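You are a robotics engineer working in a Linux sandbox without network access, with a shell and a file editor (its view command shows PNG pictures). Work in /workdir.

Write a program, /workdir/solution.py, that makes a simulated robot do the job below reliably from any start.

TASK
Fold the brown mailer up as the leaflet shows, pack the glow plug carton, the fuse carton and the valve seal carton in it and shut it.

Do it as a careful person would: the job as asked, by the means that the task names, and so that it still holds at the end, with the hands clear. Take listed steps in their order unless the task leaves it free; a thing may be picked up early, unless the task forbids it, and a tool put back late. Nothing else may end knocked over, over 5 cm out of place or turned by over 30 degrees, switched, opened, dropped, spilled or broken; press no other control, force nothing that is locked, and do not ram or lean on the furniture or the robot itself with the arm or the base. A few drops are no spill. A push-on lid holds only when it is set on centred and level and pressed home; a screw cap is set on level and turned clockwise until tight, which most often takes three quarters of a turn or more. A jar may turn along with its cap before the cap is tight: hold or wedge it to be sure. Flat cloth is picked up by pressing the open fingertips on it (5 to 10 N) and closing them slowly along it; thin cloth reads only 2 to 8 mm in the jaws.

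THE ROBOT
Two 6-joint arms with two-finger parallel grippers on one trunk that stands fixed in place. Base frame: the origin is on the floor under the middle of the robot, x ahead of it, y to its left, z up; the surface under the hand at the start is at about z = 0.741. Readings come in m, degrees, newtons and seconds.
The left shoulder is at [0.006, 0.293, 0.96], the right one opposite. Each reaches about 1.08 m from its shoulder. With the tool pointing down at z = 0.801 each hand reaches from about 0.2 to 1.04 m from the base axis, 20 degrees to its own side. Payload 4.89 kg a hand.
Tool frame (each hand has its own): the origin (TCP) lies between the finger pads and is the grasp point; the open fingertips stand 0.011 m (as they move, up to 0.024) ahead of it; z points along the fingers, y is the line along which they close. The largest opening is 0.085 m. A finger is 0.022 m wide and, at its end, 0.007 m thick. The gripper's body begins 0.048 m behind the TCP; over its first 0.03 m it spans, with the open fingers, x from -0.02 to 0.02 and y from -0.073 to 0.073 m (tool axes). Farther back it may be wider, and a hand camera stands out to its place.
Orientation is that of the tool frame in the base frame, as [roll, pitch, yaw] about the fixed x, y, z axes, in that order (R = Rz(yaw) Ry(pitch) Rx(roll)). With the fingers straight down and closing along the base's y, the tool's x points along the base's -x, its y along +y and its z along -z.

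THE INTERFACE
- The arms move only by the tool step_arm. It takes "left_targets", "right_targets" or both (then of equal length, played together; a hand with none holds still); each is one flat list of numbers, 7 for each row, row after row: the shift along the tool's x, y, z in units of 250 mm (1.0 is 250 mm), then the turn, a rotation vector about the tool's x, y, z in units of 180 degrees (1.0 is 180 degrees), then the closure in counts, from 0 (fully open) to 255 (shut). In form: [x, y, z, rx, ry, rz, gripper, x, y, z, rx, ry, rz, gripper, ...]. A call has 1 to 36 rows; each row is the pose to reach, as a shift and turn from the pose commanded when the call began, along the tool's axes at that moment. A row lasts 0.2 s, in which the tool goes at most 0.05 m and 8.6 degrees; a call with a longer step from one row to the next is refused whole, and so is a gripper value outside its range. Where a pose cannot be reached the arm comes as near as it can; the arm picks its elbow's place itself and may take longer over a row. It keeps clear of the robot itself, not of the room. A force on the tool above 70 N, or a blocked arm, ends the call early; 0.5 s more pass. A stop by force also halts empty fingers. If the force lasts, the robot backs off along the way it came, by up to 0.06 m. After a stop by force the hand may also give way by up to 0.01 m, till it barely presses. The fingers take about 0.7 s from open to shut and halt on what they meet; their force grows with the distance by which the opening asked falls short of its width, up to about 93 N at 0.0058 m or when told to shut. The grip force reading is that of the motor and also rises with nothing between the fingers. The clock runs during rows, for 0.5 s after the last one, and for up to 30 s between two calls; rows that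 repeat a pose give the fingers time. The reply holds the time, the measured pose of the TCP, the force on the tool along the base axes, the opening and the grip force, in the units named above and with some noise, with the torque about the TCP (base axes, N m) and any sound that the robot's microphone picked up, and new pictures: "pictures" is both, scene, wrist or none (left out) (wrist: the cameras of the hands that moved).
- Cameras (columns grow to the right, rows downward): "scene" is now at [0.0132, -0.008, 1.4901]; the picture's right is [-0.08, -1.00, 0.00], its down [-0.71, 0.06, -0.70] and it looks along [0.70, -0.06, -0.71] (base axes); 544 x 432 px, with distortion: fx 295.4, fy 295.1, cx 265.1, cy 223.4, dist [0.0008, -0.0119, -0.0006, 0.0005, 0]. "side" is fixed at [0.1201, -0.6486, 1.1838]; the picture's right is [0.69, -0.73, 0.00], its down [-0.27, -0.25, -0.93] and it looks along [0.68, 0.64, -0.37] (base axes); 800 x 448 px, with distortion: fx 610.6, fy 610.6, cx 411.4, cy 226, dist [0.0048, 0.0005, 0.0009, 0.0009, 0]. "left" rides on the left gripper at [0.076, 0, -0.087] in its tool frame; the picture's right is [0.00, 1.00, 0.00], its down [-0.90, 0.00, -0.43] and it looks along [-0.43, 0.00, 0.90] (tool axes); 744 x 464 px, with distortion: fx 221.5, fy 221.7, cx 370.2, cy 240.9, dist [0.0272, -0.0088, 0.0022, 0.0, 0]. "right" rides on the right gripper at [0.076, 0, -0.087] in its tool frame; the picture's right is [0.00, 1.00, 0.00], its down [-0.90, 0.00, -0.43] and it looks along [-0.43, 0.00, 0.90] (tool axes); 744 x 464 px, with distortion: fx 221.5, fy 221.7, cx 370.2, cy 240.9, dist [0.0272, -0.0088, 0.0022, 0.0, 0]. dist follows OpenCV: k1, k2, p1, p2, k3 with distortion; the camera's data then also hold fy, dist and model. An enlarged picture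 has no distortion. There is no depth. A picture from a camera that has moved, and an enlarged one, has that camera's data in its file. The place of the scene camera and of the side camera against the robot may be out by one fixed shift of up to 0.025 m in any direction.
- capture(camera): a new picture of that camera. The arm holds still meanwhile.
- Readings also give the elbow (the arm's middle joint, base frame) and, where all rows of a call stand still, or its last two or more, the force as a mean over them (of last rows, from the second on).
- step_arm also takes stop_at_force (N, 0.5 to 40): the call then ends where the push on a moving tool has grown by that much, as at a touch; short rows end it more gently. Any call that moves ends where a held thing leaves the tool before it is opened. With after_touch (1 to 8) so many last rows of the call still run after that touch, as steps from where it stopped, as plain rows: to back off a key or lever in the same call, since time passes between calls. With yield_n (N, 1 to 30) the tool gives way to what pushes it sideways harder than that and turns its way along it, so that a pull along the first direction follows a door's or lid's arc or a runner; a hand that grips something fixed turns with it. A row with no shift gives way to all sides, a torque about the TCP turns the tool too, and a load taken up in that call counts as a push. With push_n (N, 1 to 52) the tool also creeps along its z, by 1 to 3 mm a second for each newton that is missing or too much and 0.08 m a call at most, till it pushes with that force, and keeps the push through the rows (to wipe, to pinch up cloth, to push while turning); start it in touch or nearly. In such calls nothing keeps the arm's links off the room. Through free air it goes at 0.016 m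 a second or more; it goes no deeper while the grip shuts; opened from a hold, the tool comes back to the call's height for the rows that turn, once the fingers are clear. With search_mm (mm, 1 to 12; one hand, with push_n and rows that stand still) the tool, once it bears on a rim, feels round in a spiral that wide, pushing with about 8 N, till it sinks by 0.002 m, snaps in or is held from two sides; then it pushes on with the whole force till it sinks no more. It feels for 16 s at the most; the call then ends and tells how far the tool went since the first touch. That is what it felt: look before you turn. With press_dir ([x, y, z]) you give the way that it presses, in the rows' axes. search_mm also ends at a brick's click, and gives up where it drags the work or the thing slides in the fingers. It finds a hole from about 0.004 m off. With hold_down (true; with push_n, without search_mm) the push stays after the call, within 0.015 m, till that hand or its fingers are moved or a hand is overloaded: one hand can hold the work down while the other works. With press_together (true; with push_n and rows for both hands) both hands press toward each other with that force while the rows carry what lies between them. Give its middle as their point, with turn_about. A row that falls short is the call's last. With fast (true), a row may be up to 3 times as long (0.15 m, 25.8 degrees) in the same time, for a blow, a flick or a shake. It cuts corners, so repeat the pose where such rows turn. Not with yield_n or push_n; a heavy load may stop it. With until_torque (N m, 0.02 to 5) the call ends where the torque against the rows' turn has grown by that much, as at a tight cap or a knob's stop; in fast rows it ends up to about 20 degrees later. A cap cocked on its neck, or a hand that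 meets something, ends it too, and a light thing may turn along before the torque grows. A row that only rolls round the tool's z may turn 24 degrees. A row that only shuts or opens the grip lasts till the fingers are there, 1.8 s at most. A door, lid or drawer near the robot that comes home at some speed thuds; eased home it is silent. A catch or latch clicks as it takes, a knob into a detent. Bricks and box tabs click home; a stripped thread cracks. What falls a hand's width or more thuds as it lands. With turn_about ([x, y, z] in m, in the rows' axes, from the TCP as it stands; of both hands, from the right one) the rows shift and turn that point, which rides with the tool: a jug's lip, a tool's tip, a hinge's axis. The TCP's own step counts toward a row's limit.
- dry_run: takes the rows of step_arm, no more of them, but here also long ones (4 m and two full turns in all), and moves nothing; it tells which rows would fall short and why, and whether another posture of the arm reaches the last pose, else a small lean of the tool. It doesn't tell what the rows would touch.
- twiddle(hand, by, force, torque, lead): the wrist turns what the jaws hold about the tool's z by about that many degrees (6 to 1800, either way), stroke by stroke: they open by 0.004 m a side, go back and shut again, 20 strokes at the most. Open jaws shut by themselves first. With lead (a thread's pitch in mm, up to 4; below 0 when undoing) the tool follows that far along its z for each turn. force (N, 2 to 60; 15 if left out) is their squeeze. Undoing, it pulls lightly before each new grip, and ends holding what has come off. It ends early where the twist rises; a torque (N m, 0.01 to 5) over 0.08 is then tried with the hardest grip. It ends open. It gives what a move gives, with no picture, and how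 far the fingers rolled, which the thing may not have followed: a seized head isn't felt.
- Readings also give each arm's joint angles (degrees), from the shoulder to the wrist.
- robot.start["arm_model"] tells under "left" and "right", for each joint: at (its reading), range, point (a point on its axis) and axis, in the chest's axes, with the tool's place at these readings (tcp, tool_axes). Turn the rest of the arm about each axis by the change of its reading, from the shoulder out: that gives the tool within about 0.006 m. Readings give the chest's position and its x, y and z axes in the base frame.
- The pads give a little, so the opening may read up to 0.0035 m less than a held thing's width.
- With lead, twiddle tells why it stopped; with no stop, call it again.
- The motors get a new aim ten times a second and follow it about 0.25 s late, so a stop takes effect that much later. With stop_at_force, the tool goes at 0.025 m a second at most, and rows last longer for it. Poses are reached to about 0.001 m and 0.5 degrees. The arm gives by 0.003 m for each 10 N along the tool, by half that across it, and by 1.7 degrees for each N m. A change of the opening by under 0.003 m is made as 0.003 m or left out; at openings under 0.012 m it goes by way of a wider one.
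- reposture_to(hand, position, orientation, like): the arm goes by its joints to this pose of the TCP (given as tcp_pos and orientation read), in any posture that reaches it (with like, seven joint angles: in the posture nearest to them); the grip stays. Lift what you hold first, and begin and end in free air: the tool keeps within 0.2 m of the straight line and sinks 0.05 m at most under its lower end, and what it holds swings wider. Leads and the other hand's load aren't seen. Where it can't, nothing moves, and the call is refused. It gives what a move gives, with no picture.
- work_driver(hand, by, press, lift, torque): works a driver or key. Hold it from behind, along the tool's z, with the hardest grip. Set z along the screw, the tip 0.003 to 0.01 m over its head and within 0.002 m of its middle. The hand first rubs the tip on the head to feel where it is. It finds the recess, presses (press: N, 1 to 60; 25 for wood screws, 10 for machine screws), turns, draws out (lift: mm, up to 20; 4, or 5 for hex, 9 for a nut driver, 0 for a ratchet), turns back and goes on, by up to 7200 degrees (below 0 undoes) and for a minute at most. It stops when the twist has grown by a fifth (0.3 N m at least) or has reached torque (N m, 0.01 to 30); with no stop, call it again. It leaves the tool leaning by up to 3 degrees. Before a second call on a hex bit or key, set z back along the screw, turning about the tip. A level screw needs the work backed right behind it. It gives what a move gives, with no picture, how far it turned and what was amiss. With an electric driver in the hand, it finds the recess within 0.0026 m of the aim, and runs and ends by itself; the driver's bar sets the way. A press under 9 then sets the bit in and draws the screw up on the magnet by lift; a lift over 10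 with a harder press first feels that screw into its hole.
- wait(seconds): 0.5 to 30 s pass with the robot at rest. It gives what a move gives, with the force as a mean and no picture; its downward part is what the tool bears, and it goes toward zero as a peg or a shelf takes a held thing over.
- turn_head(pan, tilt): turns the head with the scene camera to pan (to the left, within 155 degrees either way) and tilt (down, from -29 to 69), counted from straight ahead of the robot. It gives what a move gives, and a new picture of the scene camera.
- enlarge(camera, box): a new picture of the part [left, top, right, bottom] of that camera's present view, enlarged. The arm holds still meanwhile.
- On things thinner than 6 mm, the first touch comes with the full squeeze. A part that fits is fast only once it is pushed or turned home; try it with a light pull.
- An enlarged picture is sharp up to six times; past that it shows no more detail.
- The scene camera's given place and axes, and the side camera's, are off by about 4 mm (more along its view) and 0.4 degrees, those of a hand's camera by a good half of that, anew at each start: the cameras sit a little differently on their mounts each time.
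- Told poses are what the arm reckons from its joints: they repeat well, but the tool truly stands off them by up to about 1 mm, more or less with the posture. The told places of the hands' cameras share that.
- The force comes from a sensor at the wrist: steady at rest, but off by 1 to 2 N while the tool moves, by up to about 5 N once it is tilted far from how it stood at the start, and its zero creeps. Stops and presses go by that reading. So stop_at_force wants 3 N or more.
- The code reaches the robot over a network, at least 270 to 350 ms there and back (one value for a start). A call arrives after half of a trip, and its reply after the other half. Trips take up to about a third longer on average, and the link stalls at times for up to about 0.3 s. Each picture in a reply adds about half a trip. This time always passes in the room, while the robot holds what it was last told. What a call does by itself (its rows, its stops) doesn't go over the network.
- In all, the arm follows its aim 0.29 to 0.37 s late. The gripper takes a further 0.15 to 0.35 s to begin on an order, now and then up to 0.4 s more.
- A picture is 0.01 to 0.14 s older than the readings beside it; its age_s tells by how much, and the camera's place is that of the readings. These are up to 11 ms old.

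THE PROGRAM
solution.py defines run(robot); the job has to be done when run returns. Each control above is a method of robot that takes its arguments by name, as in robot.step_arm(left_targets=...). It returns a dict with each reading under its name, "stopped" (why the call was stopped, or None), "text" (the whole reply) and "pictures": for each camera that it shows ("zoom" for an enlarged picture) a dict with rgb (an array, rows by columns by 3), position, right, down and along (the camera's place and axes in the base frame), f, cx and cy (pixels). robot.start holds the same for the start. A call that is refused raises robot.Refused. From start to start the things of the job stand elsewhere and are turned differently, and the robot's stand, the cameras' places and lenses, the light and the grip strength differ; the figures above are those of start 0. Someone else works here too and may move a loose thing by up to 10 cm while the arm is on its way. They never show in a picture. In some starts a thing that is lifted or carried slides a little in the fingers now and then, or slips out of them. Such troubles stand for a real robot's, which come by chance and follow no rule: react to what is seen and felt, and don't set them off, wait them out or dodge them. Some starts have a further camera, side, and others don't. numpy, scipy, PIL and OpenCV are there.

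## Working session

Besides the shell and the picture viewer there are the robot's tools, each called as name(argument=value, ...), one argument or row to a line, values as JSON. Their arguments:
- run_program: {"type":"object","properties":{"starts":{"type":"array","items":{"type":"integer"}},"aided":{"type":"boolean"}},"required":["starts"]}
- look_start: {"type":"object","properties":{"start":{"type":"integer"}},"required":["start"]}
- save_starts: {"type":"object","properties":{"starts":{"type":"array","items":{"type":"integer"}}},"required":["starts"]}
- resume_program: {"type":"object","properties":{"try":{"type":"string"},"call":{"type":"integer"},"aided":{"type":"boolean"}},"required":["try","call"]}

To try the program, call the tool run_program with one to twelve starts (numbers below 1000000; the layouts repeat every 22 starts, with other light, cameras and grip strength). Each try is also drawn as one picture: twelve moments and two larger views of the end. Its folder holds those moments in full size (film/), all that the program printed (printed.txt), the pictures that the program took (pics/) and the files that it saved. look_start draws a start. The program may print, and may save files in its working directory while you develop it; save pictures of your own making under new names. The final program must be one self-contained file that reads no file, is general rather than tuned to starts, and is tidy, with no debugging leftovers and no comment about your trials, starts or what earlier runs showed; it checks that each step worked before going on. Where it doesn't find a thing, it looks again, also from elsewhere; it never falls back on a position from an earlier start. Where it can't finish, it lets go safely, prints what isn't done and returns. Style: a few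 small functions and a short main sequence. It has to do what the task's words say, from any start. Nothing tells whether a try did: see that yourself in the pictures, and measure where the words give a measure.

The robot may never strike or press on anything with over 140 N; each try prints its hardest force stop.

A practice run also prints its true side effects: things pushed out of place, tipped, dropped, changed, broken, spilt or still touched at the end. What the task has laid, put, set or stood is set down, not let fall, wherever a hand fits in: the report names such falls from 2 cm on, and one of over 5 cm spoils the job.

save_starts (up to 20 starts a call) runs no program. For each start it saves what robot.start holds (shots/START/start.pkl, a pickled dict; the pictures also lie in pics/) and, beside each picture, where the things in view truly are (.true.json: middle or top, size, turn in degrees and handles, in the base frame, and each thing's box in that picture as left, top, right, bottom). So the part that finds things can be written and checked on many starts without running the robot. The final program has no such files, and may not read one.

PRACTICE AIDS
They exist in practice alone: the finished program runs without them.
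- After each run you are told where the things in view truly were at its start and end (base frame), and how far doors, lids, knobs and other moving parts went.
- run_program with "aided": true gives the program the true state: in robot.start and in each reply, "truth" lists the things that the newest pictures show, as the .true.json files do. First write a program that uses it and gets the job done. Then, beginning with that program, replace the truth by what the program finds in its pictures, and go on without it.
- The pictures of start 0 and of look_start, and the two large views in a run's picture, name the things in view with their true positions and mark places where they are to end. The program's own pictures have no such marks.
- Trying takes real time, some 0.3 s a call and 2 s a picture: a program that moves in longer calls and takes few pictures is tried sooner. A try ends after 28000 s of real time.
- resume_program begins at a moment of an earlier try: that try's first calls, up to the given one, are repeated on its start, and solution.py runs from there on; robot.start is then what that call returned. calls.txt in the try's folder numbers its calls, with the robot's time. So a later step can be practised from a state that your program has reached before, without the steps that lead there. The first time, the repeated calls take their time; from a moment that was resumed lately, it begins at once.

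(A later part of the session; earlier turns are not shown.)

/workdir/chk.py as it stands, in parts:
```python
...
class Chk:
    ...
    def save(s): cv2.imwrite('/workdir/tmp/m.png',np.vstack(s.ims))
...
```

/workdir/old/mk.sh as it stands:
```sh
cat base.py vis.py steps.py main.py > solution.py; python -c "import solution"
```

```bash
cd /workdir && cmp solution.py old/solution_114.py && wc -l solution.py && ls runs | tail -15 && ls runs/114_start600002 runs/114_start600002/pics | head -120
```

```text
1467 solution.py
110_start138904
111_start138904
112_start138904
113_start300024
114_start600001
114_start600002
114_start600003
114_start600004
114_start600005
114_start600006
114_start600007
114_start600008
114_start600009
114_start600010
114_start600011
runs/114_start600002:
calls.txt
film
film.png
pics
printed.txt
solution.py

runs/114_start600002/pics:
000_left.json
000_left.png
000_right.json
000_right.png
000_scene.json
000_scene.png
000_side.json
000_side.png
002_scene.json
002_scene.png
003_left.json
003_left.png
004_right.json
004_right.png
015_scene.json
015_scene.png
016_left.json
016_left.png
017_right.json
017_right.png
020_left.json
020_left.png
021_right.json
021_right.png
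024_zoom.json
024_zoom.png
025_left.json
025_left.png
026_right.json
026_right.png
028_scene.json
028_scene.png
029_left.json
029_left.png
030_right.json
030_right.png
032_scene.json
032_scene.png
033_left.json
033_left.png
034_right.json
034_right.png
037_right.json
037_right.png
075_scene.json
075_scene.png
076_left.json
076_left.png
077_right.json
077_right.png
086_zoom.json
086_zoom.png
087_left.json
087_left.png
089_right.json
089_right.png
111_zoom.json
111_zoom.png
112_left.json
112_left.png
113_right.json
113_right.png
130_zoom.json
130_zoom.png
131_left.json
131_left.png
132_right.json
132_right.png
143_zoom.json
143_zoom.png
144_left.json
144_left.png
145_right.json
145_right.png
163_zoom.json
163_zoom.png
164_left.json
164_left.png
165_right.json
165_right.png
173_zoom.json
173_zoom.png
174_left.json
174_left.png
175_right.json
175_right.png
179_zoom.json
179_zoom.png
180_left.json
180_left.png
181_right.json
181_right.png
199_zoom.json
199_zoom.png
200_left.json
200_left.png
201_right.json
201_right.png
209_zoom.json
209_zoom.png
210_left.json
210_left.png
211_right.json
211_right.png
215_zoom.json
215_zoom.png
216_left.json
216_left.png
217_right.json
217_right.png
227_zoom.json
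```

```bash
cd /workdir && cat runs/114_start600002/printed.txt; cat fin.sh mk.sh; ls
```

```text
cd /workdir/src; cat 1core.py 2vision.py 3steps.py 4main.py > ../solution.py
# mk.sh [RUN_startS FIRST_STAGE LAST_STAGE]
cd /workdir/src; cat 1core.py 2*.py 3steps.py 4main.py 9dev.py > ../solution.py
if [ -n "$1" ]; then echo "RESUME=('$2','${3:-shut}','$(base64 -w0 ../runs/$1/state_$2.pkl)')" >> ../solution.py; grep "STAGE $2" ../runs/$1/log.txt; fi
base.py
chk.py
ex.sh
fin.sh
geo.py
last.sh
lg.sh
main.py
mk.sh
model.py
off.py
old
old_base.py
pics
raw.sh
runs
shotlib.py
shots
solution.py
src
start0
steps.py
tmp
tools.py
vis.py
z.sh
```

```bash
cd /workdir && ls runs/114_start600002/pics/*_zoom.png && python3 - <<'E'
import glob
from PIL import Image, ImageDraw
fs=sorted(glob.glob('runs/114_start600002/pics/*_zoom.png'))[-12:]
W,H=420,330
M=Image.new('RGB',(W*4,H*3))
for i,f in enumerate(fs):
    im=Image.open(f).convert('RGB').resize((W,H)); ImageDraw.Draw(im).text((4,4),f.split('/')[-1],fill=(255,0,0)); M.paste(im,(W*(i%4),H*(i//4)))
M.save('tmp/m600002.png')
fs=[sorted(glob.glob(d+'/pics/*_zoom.png'))[-1] for d in sorted(glob.glob('runs/114_start*'))]
M=Image.new('RGB',(W*4,H*3))
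for i,f in enumerate(fs):
    im=Image.open(f).convert('RGB').resize((W,H)); ImageDraw.Draw(im).text((4,4),f.split('/')[1],fill=(255,0,0)); M.paste(im,(W*(i%4),H*(i//4)))
M.save('tmp/m114.png')
E
```

```text
runs/114_start600002/pics/024_zoom.png
runs/114_start600002/pics/086_zoom.png
runs/114_start600002/pics/111_zoom.png
runs/114_start600002/pics/130_zoom.png
runs/114_start600002/pics/143_zoom.png
runs/114_start600002/pics/163_zoom.png
runs/114_start600002/pics/173_zoom.png
runs/114_start600002/pics/179_zoom.png
runs/114_start600002/pics/199_zoom.png
runs/114_start600002/pics/209_zoom.png
runs/114_start600002/pics/215_zoom.png
runs/114_start600002/pics/227_zoom.png
runs/114_start600002/pics/235_zoom.png
runs/114_start600002/pics/267_zoom.png
runs/114_start600002/pics/272_zoom.png
runs/114_start600002/pics/279_zoom.png
runs/114_start600002/pics/282_zoom.png
runs/114_start600002/pics/314_zoom.png
runs/114_start600002/pics/322_zoom.png
runs/114_start600002/pics/348_zoom.png
runs/114_start600002/pics/366_zoom.png
runs/114_start600002/pics/407_zoom.png
runs/114_start600002/pics/447_zoom.png
runs/114_start600002/pics/467_zoom.png
runs/114_start600002/pics/476_zoom.png
runs/114_start600002/pics/483_zoom.png
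runs/114_start600002/pics/495_zoom.png
runs/114_start600002/pics/505_zoom.png
runs/114_start600002/pics/513_zoom.png
runs/114_start600002/pics/520_zoom.png
runs/114_start600002/pics/530_zoom.png
runs/114_start600002/pics/538_zoom.png
runs/114_start600002/pics/547_zoom.png
runs/114_start600002/pics/557_zoom.png
runs/114_start600002/pics/563_zoom.png
```

View /workdir/tmp/m600002.png

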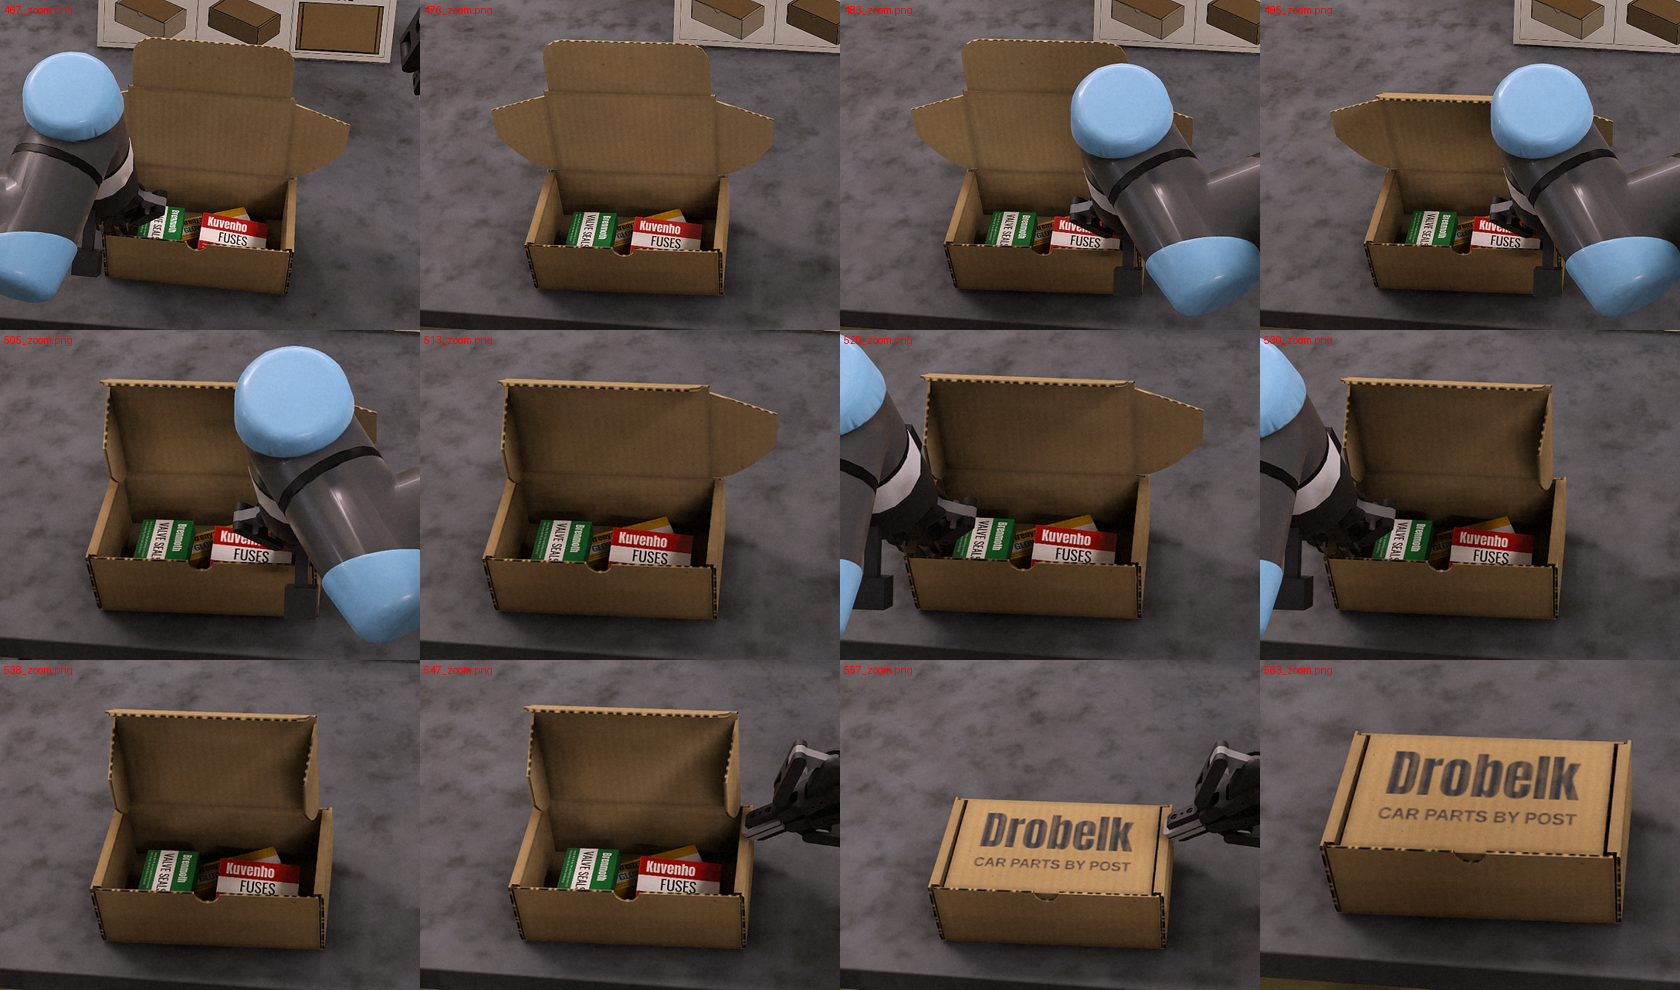

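View /workdir/tmp/m114.png

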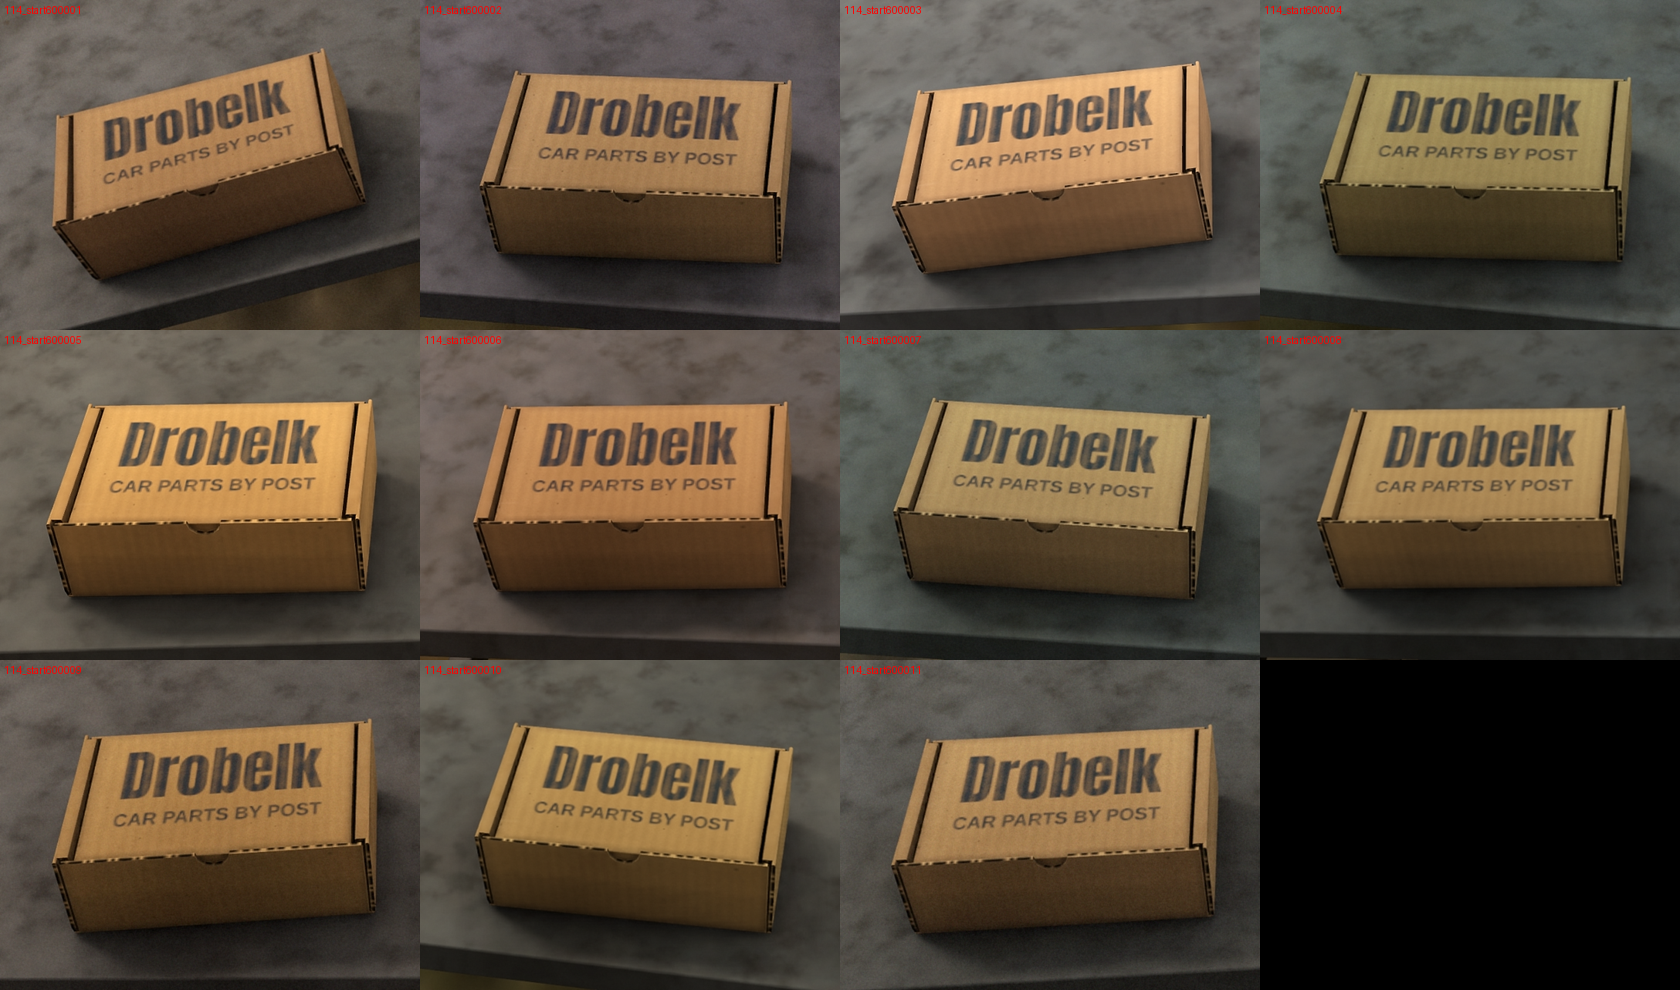

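```bash
cd /workdir && cat src/3steps.py
```

```text
# ---------------------------------------------------------------- holding and moving the mailer

def until(done, step, what, tries=3):
    """Repeat a step until its result is there."""
    for _ in range(tries):
        if done():
            return
        step()
    if not done():
        raise Unfinished(what)


def park(box, *hands):
    """Lift the hands clear, to where their cameras see the mailer."""
    view, ways = Frame(box.arms, (min(box.origin[0], 780), *box.origin[1:]), -90), {}
    for hand in hands:
        pose = view.tip(hand)
        rest = ((SIDE[hand] * 270, -50, 220), aim(15), pose[2])
        ways[hand] = [offset(pose, 0, 0, max(0, 170 - pose[0][2])), rest, rest, rest]
    view.move(ways)
    for hand in hands:
        box.arms.sync(hand)


def press(frame, force, poses, clear=140):
    """Bring the fingertips down on spots, given as poses, and bear on them."""
    poses = {hand: offset(pose, 0, 0, tip_radius(pose[1])) for hand, pose in poses.items()}
    frame.move({hand: [offset(pose, 0, 0, clear)] + [offset(pose, 0, 0, 12)] * 2
                for hand, pose in poses.items()})
    for hand in poses:
        frame.arms.tare(hand)
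    frame.move({hand: [offset(pose, 0, 0, -0.25 * force)] for hand, pose in poses.items()}, step=4)
    frame.arms.bear(force, *poses)


def feel(frame, hand, spot):
    """The height of the surface near a spot, by a light press on it."""
    pose = vec(*spot), aim(15)
    frame.go(hand, offset(pose, 0, 0, 130), *[offset(pose, 0, 0, 22)] * 2)
    frame.arms.tare(hand)
    if not frame.shift(hand, (0, 0, -40), step=2.5, stop_at_force=7):
        raise Unfinished("the mailer is not where it was seen")
    frame.arms.bear(8, hand)
    frame.arms.sync(hand)
    return frame.tip(hand)[0][2] - tip_radius(pose[1])


def release(box, *hands):
    box.move({hand: [offset(box.tip(hand), 0, 0, 30)] for hand in hands}, step=10)
    park(box, *hands)


def hold_rim(box, hand):
    """Bear on a finished side wall from outside, which leaves the opening free."""
    rim = (SIDE[hand] * 94, 20, 72), aim(58, 0, side=SIDE[hand])
    box.go(hand, offset(rim, SIDE[hand] * 70, 0, 50))
    press(box, 22, {hand: rim}, clear=25)
    box.look()


def let_go(box, *hands):
    """Set down what the hands hold, open them and draw them back along their fingers."""
    arms = box.arms
    for hand in hands:
        if arms.holds(hand):
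            box.shift(hand, (0, 0, -box.tip(hand)[0][2]), step=4, stop_at_force=4)
        if arms.gripped.pop(hand, 0) or arms.squeeze(hand) > 1.5:
            arms.jaws(hand, min(85, arms.opening(hand) + 15))
        (_, _, height), attitude, _ = box.tip(hand)
        if height < 200:
            box.shift(hand, -90 * attitude[:, 2], step=5, stop_at_force=30)
    park(box, *hands)


def grip_wall(box, hand, lift=0):
    """Take hold of a finished side wall; lifted a little, the mailer does not judder on the table."""
    side, attitude = SIDE[hand], aim(24)
    box.go(hand, ((side * 190, -60, 150), attitude, 30), ((side * 95, -60, 125), attitude, 30),
           ((side * 95, -40, 88), attitude, 30))
    box.go(hand, ((side * 95, -20, 45), attitude, 30), step=15)
    box.go(hand, ((side * 95, -20, 42), attitude, 2), step=0.6)
    if not 6 < box.arms.opening(hand) < 14:
        raise Unfinished(f"the {hand} wall is not in the jaws")
    box.shift(hand, (0, 0, lift), step=2)
    box.look()


def drop_wall(box, hand):
    box.arms.jaws(hand, 30)
    box.shift(hand, (0, -22, 50), step=20)
    box.shift(hand, (SIDE[hand] * 40, -40, 30))
    park(box, hand)
    box.look()


def slide(box, hand, origin, yaw):
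    """Move the mailer with the hand that holds it, lifted a little so that it neither catches nor judders."""
    pose = box.tip(hand)
    box.go(hand, offset(pose, 0, 0, 4), step=2)
    box.origin, box.yaw = origin, yaw
    box.go(hand, offset(pose, 0, 0, 4), offset(pose, 0, 0, 3), pose, step=10)


def move_mailer(box, hand, origin, yaw):
    grip_wall(box, hand)
    slide(box, hand, origin, yaw)
    drop_wall(box, hand)


def shove(box, hand, depth):
    """Slide the mailer by its front wall till the floor's middle is so far from the table's edge."""
    def pinch(angle, opening, out=0):
        spot = on_panel("front wall", (0, -95 - out, CARD / 2), {"front wall": angle})
        return spot, aim(90 - angle, -90, 0, SIDE[hand]), opening

    rest = box.folds["front wall"]
    held = max(rest + 3, 68)
    box.go(hand, pinch(rest, 40, 150), pinch(rest, 40, 50))
    box.go(hand, pinch(rest, 40), step=15)
    box.go(hand, pinch(held, 20), *[pinch(held, 1)] * 5)
    slide(box, hand, box.table.at((box.table.local(box.origin)[0], depth, 0)), box.table.yaw)
    box.go(hand, pinch(held, 1), *[pinch(held, 8)] * 4, *[pinch(rest, 40)] * 3)
    box.go(hand, pinch(rest, 40, 50), step=15)
    park(box, hand)
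    box.look()


# ---------------------------------------------------------------- bringing the blank to the table's edge

OVERHANG = 62
NOTCHES = vec((149, -58.5, 0), (149, 58.5, 0), (88, 226, 0))


def safe_depth(swing):
    """How far in a turned blank must lie: a panel that is wholly off the table catches on its edge."""
    depths = [-(vec(*outline) @ (-sin(swing), cos(swing))).max() for *_, outline in PANELS.values()]
    return max(OVERHANG + min(3 * abs(swing), 60), max(depths) + min(abs(swing), 20))


def route(box):
    """Places of the blank on its way: shifted to the work place, then turned square to the table's edge."""
    start = vec(*box.table.local(box.origin)[:2], box.swing())
    swings = np.linspace(start[2] - np.clip(start[2], -5, 5), 0, int(abs(start[2]) / 4) + 1)
    way = [vec(np.clip(start[0], -20, 20), safe_depth(swing), swing) for swing in swings]
    way[:1] = np.linspace(start, way[0], int(np.linalg.norm(way[0] - start) / 10) + 5)
    return [box.variant(box.table.at((u, v, 0)), start[2] - swing) for u, v, swing in way]


def in_notch(hand, place, notch, camera, clear=1, height=0):
    """Pose with one finger in a notch of the outline; for no notch, the fingertips pin the floor's middle."""
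    if not notch.any():
        attitude = aim(30, -35, side=SIDE[hand])
        return Frame(place.arms, place.origin, -90).pose((0, 0, height + tip_radius(attitude)), attitude)
    inward = place.local(vec(*ARM_BASE[hand], place.origin[2])) - notch
    along, outward = vec(cos(camera), sin(camera), 0), np.sign(notch)
    across, finger = outward * (1 - np.abs(along)), notch + (11 + clear) * outward
    lean = np.clip((np.linalg.norm(inward - 21 * across) - WRIST_REACH - 10) / max(4 * unit(inward) @ along, 1), 0, 20)
    height += 11 * sin(lean) + np.interp(place.table.local(place.at(finger))[1], (5, 15), (4, 2))
    attitude = turn(np.cross(UP, across), 5) @ aim(lean, camera, camera)
    return place.pose(finger - 41 * across + (0, 0, height), attitude, 60)


def stroke(places, notches):
    """How many of the places the fingers in these notches reach, whether both end pushing, and the hands' rolls."""
    best = 0, False, None
    for ahead in (0, 35):
        yaw = places[0].yaw + np.clip(places[-1].yaw - places[0].yaw, -ahead, ahead)
        cameras = [90 * round((22 * SIDE[hand] - 180 - yaw) / 90) for hand in HANDS]
        for count, (last, place) in enumerate(zip(places[:1] + places, places), 1):
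            left, right = map(in_notch, HANDS, (place, place), notches, cameras)
            pushing = ((place.local(last.at(notches)) - notches)[:, 1] * notches[:, 1] > -1).all()
            room = min(spare_reach("left", left) + 20, spare_reach("right", right) + 20,
                       wrist(left, 130)[1] - wrist(right, 130)[1] - 180)
            if room < 0 or not (pushing or notches[:, 1].prod() <= 0):
                break
            best = max(best, (count, pushing, cameras), key=lambda option: option[:2])
    return best


def plan_drag(box):
    """The longest stroke along the route with both hands in notches, or else a turn about a pinned floor."""
    swing = np.clip(box.swing(), -40, 40)
    pairs = [vec(NOTCHES[a] * (-side, 1, 1), NOTCHES[b] * (side, 1, 1))
             for a, b in ((1, 1), (0, 1), (1, 0), (0, 0), (0, 2), (2, 0)) for side in (1, -1)]
    levers = NOTCHES * [(side * np.sign(swing), 1, 1) for side in (1, -1, 1)]
    pivots = [np.outer(share, lever) for lever in levers for share in np.eye(2)]
    in_place = [box.variant(box.origin, angle) for angle in np.linspace(0, swing, 11)]
    for places, grips in (route(box), pairs), (in_place, pivots):
        count, _, cameras, notches = max(((*stroke(places, grip), grip) for grip in grips), key=lambda x: x[:2])
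        if count >= min(7, len(places)):
            return places[:count], notches, cameras
    raise Unfinished("the blank lies where the hands cannot move it")


def drag_blank(box):
    places, notches, cameras = plan_drag(box)

    def ways(*stops):
        return {hand: [in_notch(hand, place, notch, camera, *gaps) for place, *gaps in stops]
                for hand, notch, camera in zip(HANDS, notches, cameras)}

    def distance(place):
        return sum(np.linalg.norm(way[0][0] - box.arms.goal[hand][0]) for hand, way in ways((place, 1)).items())

    box.arms.move(ways((box, 6, 140), (box, 6, 20)))
    box.arms.move(ways((box, 6), (box, 1)), step=5)
    box.arms.move(ways(*[(place, 1) for place in places]), step=20, stop_at_force=30)
    box.become(min(places, key=distance))
    box.move({hand: [offset(box.tip(hand), *3 * np.sign(notch))] for hand, notch in zip(HANDS, notches)})
    release(box, *HANDS)
    box.look()


def lay_at_edge(box):
    """Lay the blank square to the table's edge with its front wall overhanging."""
    def done():
        u, v, _ = box.table.local(box.origin)
        return abs(u) < 35 and -6 < v - OVERHANG < 5 and abs(box.swing()) < 1.8
    until(done, lambda: drag_blank(box), "the blank is not at the table's edge", tries=14)


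# ---------------------------------------------------------------- front and back walls, ears, side flaps

def rocker(far, near, swing=0):
    """Left hand with one fingertip over the floor and one over the front wall, each at its height."""
    tilt = turn((cos(-135), sin(-135), 0), np.degrees(np.arcsin((near - far) / 86.5)))
    attitude = turn(UP, swing) @ tilt @ aim(50, -135, -135)
    return vec(-72, -35, CARD + tip_radius(attitude) + far) - 43.25 * attitude[:, 1], attitude, 80


def under_lid(angle, v=262, *attitude):
    spot = np.interp(angle, (45, 90), (45, 60)), v
    return behind("back wall", spot, {"back wall": angle}, aim(*attitude or (58, -22)))


def get_under_lid(box):
    """See-saw the blank on the table's edge, put a finger under its far end and pin the floor."""
    edge = box.variant(box.at((0, OVERHANG - box.table.local(box.origin)[1], 0)))
    start = under_lid(max(12.5, box.folds["back wall"] - 12))
    edge.move({"left": [rocker(120, 110), rocker(30, 10), rocker(30, 10)],
               "right": [offset(start, 145, 0, 110), offset(start, 145, 0, 8)]})
    box.arms.tare("left")
    flat = box.folds["back wall"] < 22
    if flat:
        edge.go("left", rocker(11, -13), step=3)
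    box.go("right", offset(start, 15, 0, 0), step=20)
    if flat:
        edge.go("left", rocker(2, -12), step=2)
    edge.go("left", rocker(-5, 3), rocker(-5, 3, 8), rocker(-5, 3, 16), step=4)
    box.go("right", start, step=8)
    edge.go("left", *[rocker(-5, 3, swing) for swing in (24, 32, 40)], rocker(-7, -7, 45), step=4)
    box.arms.bear(30, "left")


def fold_back_wall(box):
    if box.folds["back wall"] < 8:
        lay_at_edge(box)
    get_under_lid(box)
    keys = vec((95, 262, 58, -22, -90), (108, 240, 40, -10, -60), (120, 200, 22, 10, -30),
               (126, 150, 15, 20, -15), (130, 110, 15, 20, -15)).T

    def over(angle):
        return under_lid(angle, *[np.interp(angle, keys[0], key) for key in keys[1:]])

    box.sweep("right", over, max(14, box.folds["back wall"] - 12), 105, 22)
    box.sweep("right", over, 105, 148, 22)
    box.go("right", under_lid(133, 125, 15, 20, -15), under_lid(115, 150, 30, 0, -50),
           under_lid(95, 170, 55, 0), under_lid(62, 175, 60, 15), step=15)
    box.shift("right", (130, 0, 0))
    box.shift("left", (0, 0, 25), step=10)
    box.shift("left", (0, -30, 30))
    park(box, *HANDS)
    box.look({"back wall": 73, "lid": 0})


def fold_front_wall(box):
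    """Lift the wall's edge before pushing it over: a push on the edge of the flat wall would swivel the blank."""
    attitude = aim(48, -135, -135)
    low = -32 if box.table.local(box.at((-50, -124, 0)))[1] < -25 else 11

    def under(angle):
        return behind("front wall", (-50, -108), {"front wall": angle}, attitude)

    box.go("left", ((-50, -147, 110), attitude), ((-50, -147, 20), attitude))
    press(box, 32, {"right": ((26, 26, CARD), aim(6), 30)})
    box.go("left", ((-50, -147, low), attitude), ((-50, -124, low), attitude), step=12)
    box.go("left", under(28), step=5)
    box.sweep("left", under, 28, 148, 22)
    box.sweep("left", under, 148, 55, 9)
    box.shift("left", (-20, -20, 30))
    park(box, "left")
    release(box, "right")
    box.look({"front wall": 68})


def fold_ear(box, hand, end):
    side, name, angles = SIDE[hand], f"{hand} {end} ear", range(0, 151, 30)
    v, leans, towards = {"back": (80, (50, 50, 48, 45, 35, 25), (25, 5, -10, -18, -30, -50)),
                         "front": (-80, (50, 48, 45, 40, 25, 14), (-25, -10, 0, 10, 25, 60))}[end]

    def against(angle, gap=0):
        attitude = aim(np.interp(angle, angles, leans), np.interp(angle, angles, towards), side=side)
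        return behind(name, (side * 137, v), {"front wall": 75, "back wall": 75, name: angle}, attitude, gap)

    start = against(0, 22)
    box.go(hand, offset(start, side * 45, 0, 130), offset(start, side * 45, 0, 10))
    box.go(hand, start, step=20)
    box.sweep(hand, against, -6, 158, 26, step=8)
    box.sweep(hand, against, 158, 60, 8)
    box.shift(hand, (side * 45, 0, 80))


def fold_ears(box, hand):
    def open_ends():
        return [end for end in ("back", "front") if box.folds[f"{hand} {end} ear"] < 68]

    def step():
        for end in open_ends():
            fold_ear(box, hand, end)
        park(box, hand)
        box.look({hand + " back ear": 80, hand + " front ear": 80})
    until(lambda: not open_ends(), step, f"the {hand} ears are not folded in")


def crease_side(box, hand):
    """Lift a side flap by the corner that overhangs the table, so that it stays off the table."""
    side, name = SIDE[hand], hand + " outer wall"
    attitude = aim(50, -39, -70, side)

    def under(angle):
        return behind(name, (side * 152, -42), {name: angle}, attitude)

    start = ((side * 150, -42, -46), attitude)
    box.go(hand, offset(start, side * 30, -35, 140), offset(start, side * 30, -35, 35))
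    box.go(hand, offset(start, side * 20, -22, 8), start, step=12)
    box.sweep(hand, under, -28, 90, 25)
    box.sweep(hand, under, 90, 30, 8)
    box.shift(hand, (side * 35, -36, 20))
    park(box, hand)
< truncated lines 340-383 >
...le) + 1.5 * sin(angle)),
                attitude, 62)

    def inside(angle):
        radius = np.interp(angle, (0, 60, 85), (42, 58, 53))
        inner, outer = 91.6 - radius * cos(angle) - 1.5 * sin(angle), np.interp(angle, (15, 40), (112, 101))
        return (side * (inner + outer) / 2, 15, 75.5 - radius * sin(angle) + 1.5 * cos(angle)), attitude, outer - inner

    rest = box.folds[hand + " outer wall"] - 5
    start = offset(outside(rest), side * 20, 0, 0)
    box.go(hand, offset(start, 0, 0, 115), offset(start, 0, 0, 25))
    box.go(hand, start, outside(rest), step=6)
    box.sweep(hand, outside, rest, 85, 16)
    box.sweep(hand, over, 0, 90, 18)
    box.sweep(hand, inside, 0, 85, 17)


def on_wall(hand, height, opening, roll=0):
    return (SIDE[hand] * 95, 15, height), turn((0, -SIDE[hand], 0), roll) @ aim(28), opening


def flatten_side(box, hand):
    """Pinch the double wall flat; rolling the pinch upright lifts the inner wall, whose tabs drag on the floor."""
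    thickness = box.arms.opening(hand)
    slant = np.interp(thickness, (10, 24), (0, 8))
    box.go(hand, on_wall(hand, 24, thickness + 4), on_wall(hand, 24, thickness + 4 + slant / 2, slant))
    box.arms.jaws(hand, 0)
    box.sweep(hand, lambda roll: on_wall(hand, 24, 0, roll), slant, 0, 6)
    if box.arms.opening(hand) < 2 * CARD:
        raise Unfinished(f"the {hand} flap is not in the jaws")
    return box.arms.opening(hand) < 3.5 * CARD


def press_wall(box, hand, opening, force):
    """Slide the jaws down the double wall till the hand bears on its top."""
    box.arms.jaws(hand, opening)
    box.arms.tare(hand)
    for height in range(11, -12, -4):
        if box.arms.load(hand) < force:
            box.go(hand, on_wall(hand, height, opening), step=2)
    box.go(hand, on_wall(hand, 15, opening), step=5)


def latch_side(box, hand):
    """Work the wall's two tabs into their slots with a light pinch and press them home. Tells whether both clicked."""
    arms = box.arms
    latched = arms.clicks + 2
    for _ in range(6):
        if arms.clicks < latched and flatten_side(box, hand):
            press_wall(box, hand, arms.opening(hand) - 50 / max(arms.squeeze(hand), 20), 45)
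    if arms.clicks >= latched:
        press_wall(box, hand, 13, 35)
    opening = 24 if arms.clicks >= latched else 70
    box.go(hand, on_wall(hand, 17, 24), on_wall(hand, 30, opening), step=5)
    box.go(hand, on_wall(hand, 90, opening), step=15)
    park(box, hand)
    return arms.clicks >= latched


def close_side(box, hand):
    flap = hand + " outer wall"
    box.look({flap: box.folds[flap]})
    roll_side(box, hand)
    clicked = latch_side(box, hand)
    wall = {f"{hand} {part}": 90 for part in SIDE_PARTS}
    box.expect(wall, loose=False)
    box.expect({"front wall": 88, "back wall": 88})
    box.look({flap: 90})
    if not clicked or box.folds[flap] < 80:
        raise Unfinished(f"the {hand} wall is not locked")
    box.expect(wall, loose=False)
    box.locked.add(hand)


def close_right_side(box):
    draw_walls_up(box, "left")
    box.expect({"front wall": 83, "back wall": 85})
    close_side(box, "right")
    release(box, "left")
    box.look()


def close_left_side(box):
    grip_wall(box, "right")
    close_side(box, "left")
    drop_wall(box, "right")


def close_sides(box):
    if "right" not in box.locked:
        close_right_side(box)
    if "left" not in box.locked:
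        close_left_side(box)


# ---------------------------------------------------------------- cartons

def astride(height, opening):
    return (0, 0, height), aim(15), min(opening, 85)


def draw_nearer(carton, line, hand, distance):
    """Hook the fingertips behind a far carton, with the camera on top, and draw it along the line toward the arm."""
    slant = carton.yaw - line.yaw
    tip = vec(0, 26 + 0.5 / np.max(np.abs([sin(slant), cos(slant)]) / carton.shape[:2]), 13)
    lean = np.clip(-spare_reach(hand, line.pose(tip, aim())) / 4, 30, 58)
    hook, turning = (tip, aim(lean, -90, 80, -SIDE[hand])), ((0, -100 - distance, 200), aim(15, -90, 0, -SIDE[hand]))
    line.go(hand, turning, offset(hook, 0, -90, 130), offset(hook, 0, -20, 32))
    if not line.go(hand, offset(hook, 0, 0, 20), hook, step=5, stop_at_force=5) or line.tip(hand)[0][2] < 21:
        line.shift(hand, (0, -distance, 0), step=10, stop_at_force=8)
    line.shift(hand, (0, 0, 50), step=10)
    line.go(hand, turning)


def close_gently(arms, hand):
    """Close in by the jaws' smallest stroke till it falls short: asked for a millimetre less, they crush a carton."""
    free = arms.opening(hand)
    for start in (1.6, 1.95, 2.3) * 8:
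        arms.move({hand: [(*arms.goal[hand][:2], free + extra) for extra in (6, start)]})
        before = arms.opening(hand)
        arms.jaws(hand, free - 0.4)
        free = min(free, arms.opening(hand))
        if arms.squeeze(hand) > 1.8 or 0.8 < before - arms.opening(hand) < 2.15:
            break
    arms.gripped[hand] = free


def take(carton, hand):
    """Look at a carton from close by, grip it and lift it. Tells whether it is held."""
    arms, planned = carton.arms, carton.variant(carton.origin)
    carton.go(hand, offset(astride(200, 85), 0, -35, 0), astride(60, 85), astride(60, 85))
    seen = carton.look(hand)
    carton.yaw = planned.yaw + wrap(carton.yaw - planned.yaw, 180)
    if not seen or np.linalg.norm(carton.origin - planned.origin) > 15 or abs(carton.yaw - planned.yaw) > 20:
        return False
    width, _, height = carton.shape
    carton.go(hand, astride(height + 10, width + 20))
    if carton.go(hand, astride(7, width + 20), step=4, stop_at_force=5):
        return False
    carton.go(hand, astride(6, min(width + 5, 78.3)), step=0.15)
    close_gently(arms, hand)
    carton.shift(hand, (0, 0, 30), step=10)
    return arms.holds(hand) and arms.opening(hand) > width - 6


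def carry(frame, hand, *way):
    for pose in way:
        if frame.arms.holds(hand):
            frame.go(hand, (*pose, frame.arms.goal[hand][2]), step=30)


def set_down(frame, hand, pose, nudge=0):
    """Lower the held carton, nudge it back, set it down and let go. Tells whether it was still held."""
    carry(frame, hand, offset(pose, 0, 0, 28))
    if not frame.arms.holds(hand):
        return False
    touched = frame.shift(hand, (0, 0, -24), step=3, stop_at_force=4)
    frame.go(hand, *[offset(frame.tip(hand), 0, v, 2 * touched) for v in (0, nudge)], step=2)
    frame.shift(hand, (0, 0, pose[0][2] - 2 - frame.tip(hand)[0][2]), step=3, stop_at_force=4)
    frame.arms.jaws(hand, frame.arms.gripped.pop(hand) + 6)
    frame.shift(hand, -85 * pose[1][:, 2], step=20)
    return True


def crowding(carton, box, hand):
    """How far the knuckles or the camera of a hand astride the carton would reach past the tip of the lid's wing."""
    across = SIDE[hand] * box.local(carton.at([(0, -15, 0), (0, -100, 0)]))[:, 0]
    return max(0, *(150 + vec(80, 38) - across)) if box.locked else 0


def handle(carton, box, deliver):
    """One go at getting hold of a carton and delivering it; ends with a look at the result."""
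    hand = "left" if carton.origin[1] > box.origin[1] else "right"
    outward = carton.origin[:2] - ARM_BASE[hand]
    line = Frame(box.arms, carton.origin, np.degrees(np.arctan2(outward[1], outward[0])) - 90)
    carton.become(min((carton.variant(carton.origin, turned) for turned in (0, 180)),
                      key=lambda grip: abs(wrap(grip.yaw - line.yaw)) + min(crowding(grip, box, hand), 70)))
    spare, overlap = spare_reach(hand, carton.pose(*astride(0, 85))), crowding(carton, box, hand)
    if overlap:
        move_mailer(box, OTHER[hand], box.at((-SIDE[hand] * (overlap + 12), 0, 0)), box.yaw)
    elif spare < -15:
        draw_nearer(carton, line, hand, 15 - spare)
    elif take(carton, hand):
        deliver(hand)
    if hand in box.arms.gripped:
        let_go(box, hand)
    park(box, hand)
    look_for_cartons(box)


def clear_way(box):
    """Set aside the cartons that lie where the blank has to go, or that the raised lid would screen."""
    def gaps(points):
        swept = np.vstack([place.at(OUTLINE) for place in route(box)])
        return np.minimum(cdist(points, swept).min(axis=1), np.abs(box.table.local(points)[:, 0]) - 200)

    def in_way():
        return [carton for carton in box.cartons if gaps(carton.footprint()).min() < 18]

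    def aside(carton, hand):
        others = [other.origin for other in box.cartons if other is not carton]
        spots = box.table.spots(80, 240, 20).reshape(-1, 3)
        spots = spots[np.linalg.norm(spots[:, :2] - ARM_BASE[hand], axis=1) < WRIST_REACH]
        room = np.min([gaps(spots) - carton.shape.max() / 2 - 35, cdist(spots, others).min(axis=1) - 115,
                       SIDE[hand] * box.table.local(spots)[:, 0] - 320], axis=0)
        spot = spots[np.argmax(10 * np.minimum(room, 0) - np.linalg.norm(spots - carton.origin, axis=1))]
        set_down(box.table, hand, (box.table.local(spot) + (0, 0, 6), aim(15)))

    def step():
        carton = in_way()[0]
        handle(carton, box, lambda hand: aside(carton, hand))
    look_for_cartons(box)
    until(lambda: not in_way(), step, "a carton lies in the blank's way", tries=9)


def square_up(box, hand, width):
    """Push the slanting long carton round till it lies along the back wall."""
    start = vec(-34 * SIDE[hand], -28, CARD + 7), aim(3)
    park(box, hand)
    hold_rim(box, OTHER[hand])
    box.go(hand, offset(start, 0, 0, 110), offset(start, 0, 0, 35))
    box.go(hand, start, step=4, stop_at_force=5)
    for _ in range(3):
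        if box.tip(hand)[0][1] < 37 - width:
            box.go(hand, ((12 * SIDE[hand], 45 - width, CARD + 7), aim(15)), step=4, stop_at_force=5)
    box.shift(hand, (0, -4, 0))
    box.shift(hand, (0, -20, 85), step=20)
    release(box, OTHER[hand])


def put_in(carton, box, hand):
    """The long carton goes to the back and the short ones in front of it; a twist keeps the knuckles off the walls."""
    side, (width, depth, _) = carton.side, carton.shape
    if side:
        room = 49.5 - box.cartons[0].shape[0]
        level, spot = aim(15), vec(side * (68 - width / 2), min(room - depth / 2, -8), CARD + 5 + width / 2 * sin(15))
        twist = turn((0, 1, 0), -15 * side)
    else:
        level, spot = aim(15, 0, 0, SIDE[hand]), vec(-16 * SIDE[hand], 3.5, CARD + 6)
        twist = turn(UP, -41 * SIDE[hand]) @ turn((1, 0, 0), -5)
    beside = vec(SIDE[hand] * 240, -20, 36), level
    park(box, OTHER[hand])
    carry(box, hand, beside)
    box.look()
    carry(box, hand, offset(beside, 0, 0, 62), ((spot[0], -15, 98), level))
    if set_down(box, hand, (spot, twist @ level), 8 * abs(side)) and not side:
        square_up(box, hand, width)


def pack(box):
    look_for_cartons(box)
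    for carton in box.cartons:
        until(lambda: carton.packed, lambda: handle(carton, box, lambda hand: put_in(carton, box, hand)),
              f"the {carton.name} carton is not packed", tries=9)


# ---------------------------------------------------------------- lid

def fold_tuck_flap(box):
    """Pinch the flap with the left hand and bend it forward."""
    def pinch(lid, flap, opening=1, out=0):
        folds = {"back wall": 90, "lid": lid, "tuck flap": flap}
        return on_panel("tuck flap", (-48, 257 + out, CARD / 2), folds), aim(lid + flap, -90, 180), opening

    rest = box.folds["lid"], box.folds["tuck flap"]
    box.go("left", ((-200, 0, 265), aim(0, 0, 180), 50), pinch(*rest, 50, 60))
    box.go("left", pinch(*rest, 50), step=15)
    box.go("left", pinch(*rest))
    box.sweep("left", lambda k: pinch(*np.array(rest) * (1 - k) + vec(-32, 112) * k), 0, 1, 15)
    box.sweep("left", lambda k: pinch(-32 + 40 * k, 112 - 54 * k), 0, 1, 9)
    box.go("left", pinch(8, 58, 40))
    box.go("left", pinch(5, 58, 40, 70), step=15)
    park(box, "left")
    box.look({"tuck flap": 56})


def fold_wing(box, hand):
    """Sweep a wing inward with one finger while the other backs the lid."""
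    side, attitude = SIDE[hand], aim(55, 0, 0, SIDE[hand])

    def around(angle, gap=0):
        off = 1.5 + 6.3 * sin(angle) + 3.25 * abs(cos(angle)) + gap
        v = 59.75 - 38 * sin(angle) + off * cos(angle)
        opening = np.interp(angle, (90, 130), (62, 58 - v))
        return (side * (87.2 + 38 * cos(angle) + off * sin(angle)), v + opening / 2, 108), attitude, opening

    start = around(0, 22)
    box.go(hand, offset(start, side * 70, 0, 110), offset(start, side * 70, 0, 30))
    box.go(hand, start, step=20)
    box.sweep(hand, around, 0, 168, 27, step=8)
    box.arms.robot.wait(seconds=1.5)
    box.go(hand, ((side * 58, 25, 108), attitude, 78), ((side * 125, 25, 118), attitude, 78), step=8)
    box.shift(hand, (side * 40, 0, 40))
    park(box, hand)
    box.look({hand + " lid wing": 95})


def fold_lid_flaps(box):
    move_mailer(box, "left", box.table.at((box.table.origin[1] - 170, 100, 0)), -90)
    grip_wall(box, "right", lift=3.5)
    until(lambda: box.folds["tuck flap"] > 45, lambda: fold_tuck_flap(box), "the tuck flap is not folded")
    until(lambda: box.folds["left lid wing"] > 80, lambda: fold_wing(box, "left"), "the left wing is not folded")
    drop_wall(box, "right")
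    grip_wall(box, "left", lift=3.5)
    until(lambda: box.folds["right lid wing"] > 80, lambda: fold_wing(box, "right"), "the right wing is not folded")
    drop_wall(box, "left")


def straddle(lid, flap, on_flap, on_lid):
    """Left hand with one fingertip on the flap and one on the lid, so far from the crease between them."""
    folds = {"back wall": 90, "lid": lid, "tuck flap": flap}
    near, far = on_panel("tuck flap", (5, 235.2 + on_flap, 0), folds), on_panel("lid", (5, 235.2 - on_lid, 0), folds)
    span = far - near
    return (near + far) / 2, aim(np.degrees(np.arctan2(span[2], span[1])), -90, 180), np.linalg.norm(span)


def shut_lid(box):
    """Keep the flap bent in while the lid comes down, then press the lid home."""
    lid = max(0, box.folds["lid"] - 2)

    def above(height):
        return on_panel("lid", (5, 240 + height, 8), {"back wall": 90, "lid": lid}), aim(lid, -90, 180), 70

    box.go("left", ((-200, 0, 260), aim(0, 0, 180), 70), above(60))
    box.go("left", above(0), step=8)
    lid = min(lid, 30)
    box.go("left", straddle(lid, 100, 40, 16), straddle(lid, 112, 40, 22), step=4)
    box.sweep("left", lambda angle: straddle(angle, 112 + angle / 10, 40, 22 + angle / 6), lid, 60, 20)
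    box.go("left", straddle(66, 100, 30, 30), straddle(70, 70, 30, 30), straddle(80, 35, 28, 30),
           straddle(90, 0, 25, 30), straddle(94, 0, 25, 30), step=4)
    release(box, "left")
    box.look({"lid": 91, "tuck flap": 90})


def shut(box):
    hold_rim(box, "right")
    until(lambda: min(box.folds["lid"], box.folds["tuck flap"]) > 72, lambda: shut_lid(box), "the lid is not shut")
    release(box, "right")
    box.look()
    height = feel(box, "left", (0, -40, 72))
    release(box, "left")
    if height > 72:
        raise Unfinished("the lid stands ajar")
```

```bash
cd /workdir && sed -n 320,410p runs/114_start600002/calls.txt | cut -c1-200
```

```text
320 656.7 s enlarge
321 657.2 s capture
322 657.7 s capture
323 661.4 s step_arm
324 664.2 s step_arm
325 666.1 s step_arm
326 669.8 s step_arm
327 671.0 s step_arm
328 673.0 s step_arm
329 674.6 s step_arm
330 677.9 s step_arm
331 681.0 s step_arm
332 683.3 s step_arm
333 683.7 s capture
334 684.2 s capture
335 684.8 s capture
336 689.1 s step_arm
337 689.5 s capture
338 690.9 s step_arm
339 693.0 s step_arm
340 696.9 s step_arm
341 699.1 s step_arm
342 700.9 s step_arm
343 702.9 s step_arm
344 704.8 s step_arm
345 707.2 s step_arm
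346 709.1 s step_arm
347 711.6 s step_arm
348 713.4 s step_arm
349 715.9 s step_arm
350 717.7 s step_arm
351 720.1 s step_arm
352 722.0 s step_arm
353 724.0 s step_arm
354 725.9 s step_arm
355 728.4 s step_arm
356 730.2 s step_arm
357 731.8 s step_arm
358 734.2 s step_arm
359 736.5 s step_arm
360 736.8 s enlarge
361 737.3 s capture
362 737.9 s capture
363 740.0 s step_arm
364 742.4 s step_arm
365 744.0 s step_arm
366 746.3 s step_arm
367 748.2 s step_arm
368 749.6 s step_arm
369 751.2 s step_arm
370 754.2 s step_arm
371 757.4 s step_arm
372 759.5 s step_arm
373 759.9 s capture
374 760.4 s capture
375 760.9 s capture
376 765.2 s step_arm
377 765.6 s capture
378 767.7 s step_arm
379 769.8 s step_arm
380 774.8 s step_arm
381 777.0 s step_arm
382 778.9 s step_arm
383 781.3 s step_arm
384 783.2 s step_arm
385 785.6 s step_arm
386 787.5 s step_arm
387 790.2 s step_arm
388 792.0 s step_arm
389 794.5 s step_arm
390 796.4 s step_arm
391 798.8 s step_arm
392 800.7 s step_arm
393 802.5 s step_arm
394 804.4 s step_arm
395 806.0 s step_arm
396 808.4 s step_arm
397 811.0 s step_arm
398 811.3 s enlarge
399 811.8 s capture
400 812.4 s capture
401 814.4 s step_arm
402 817.4 s step_arm
403 818.8 s step_arm
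404 821.2 s step_arm
405 823.2 s step_arm
406 824.6 s step_arm
407 826.2 s step_arm
408 828.3 s step_arm
409 831.5 s step_arm
410 833.8 s step_arm
```

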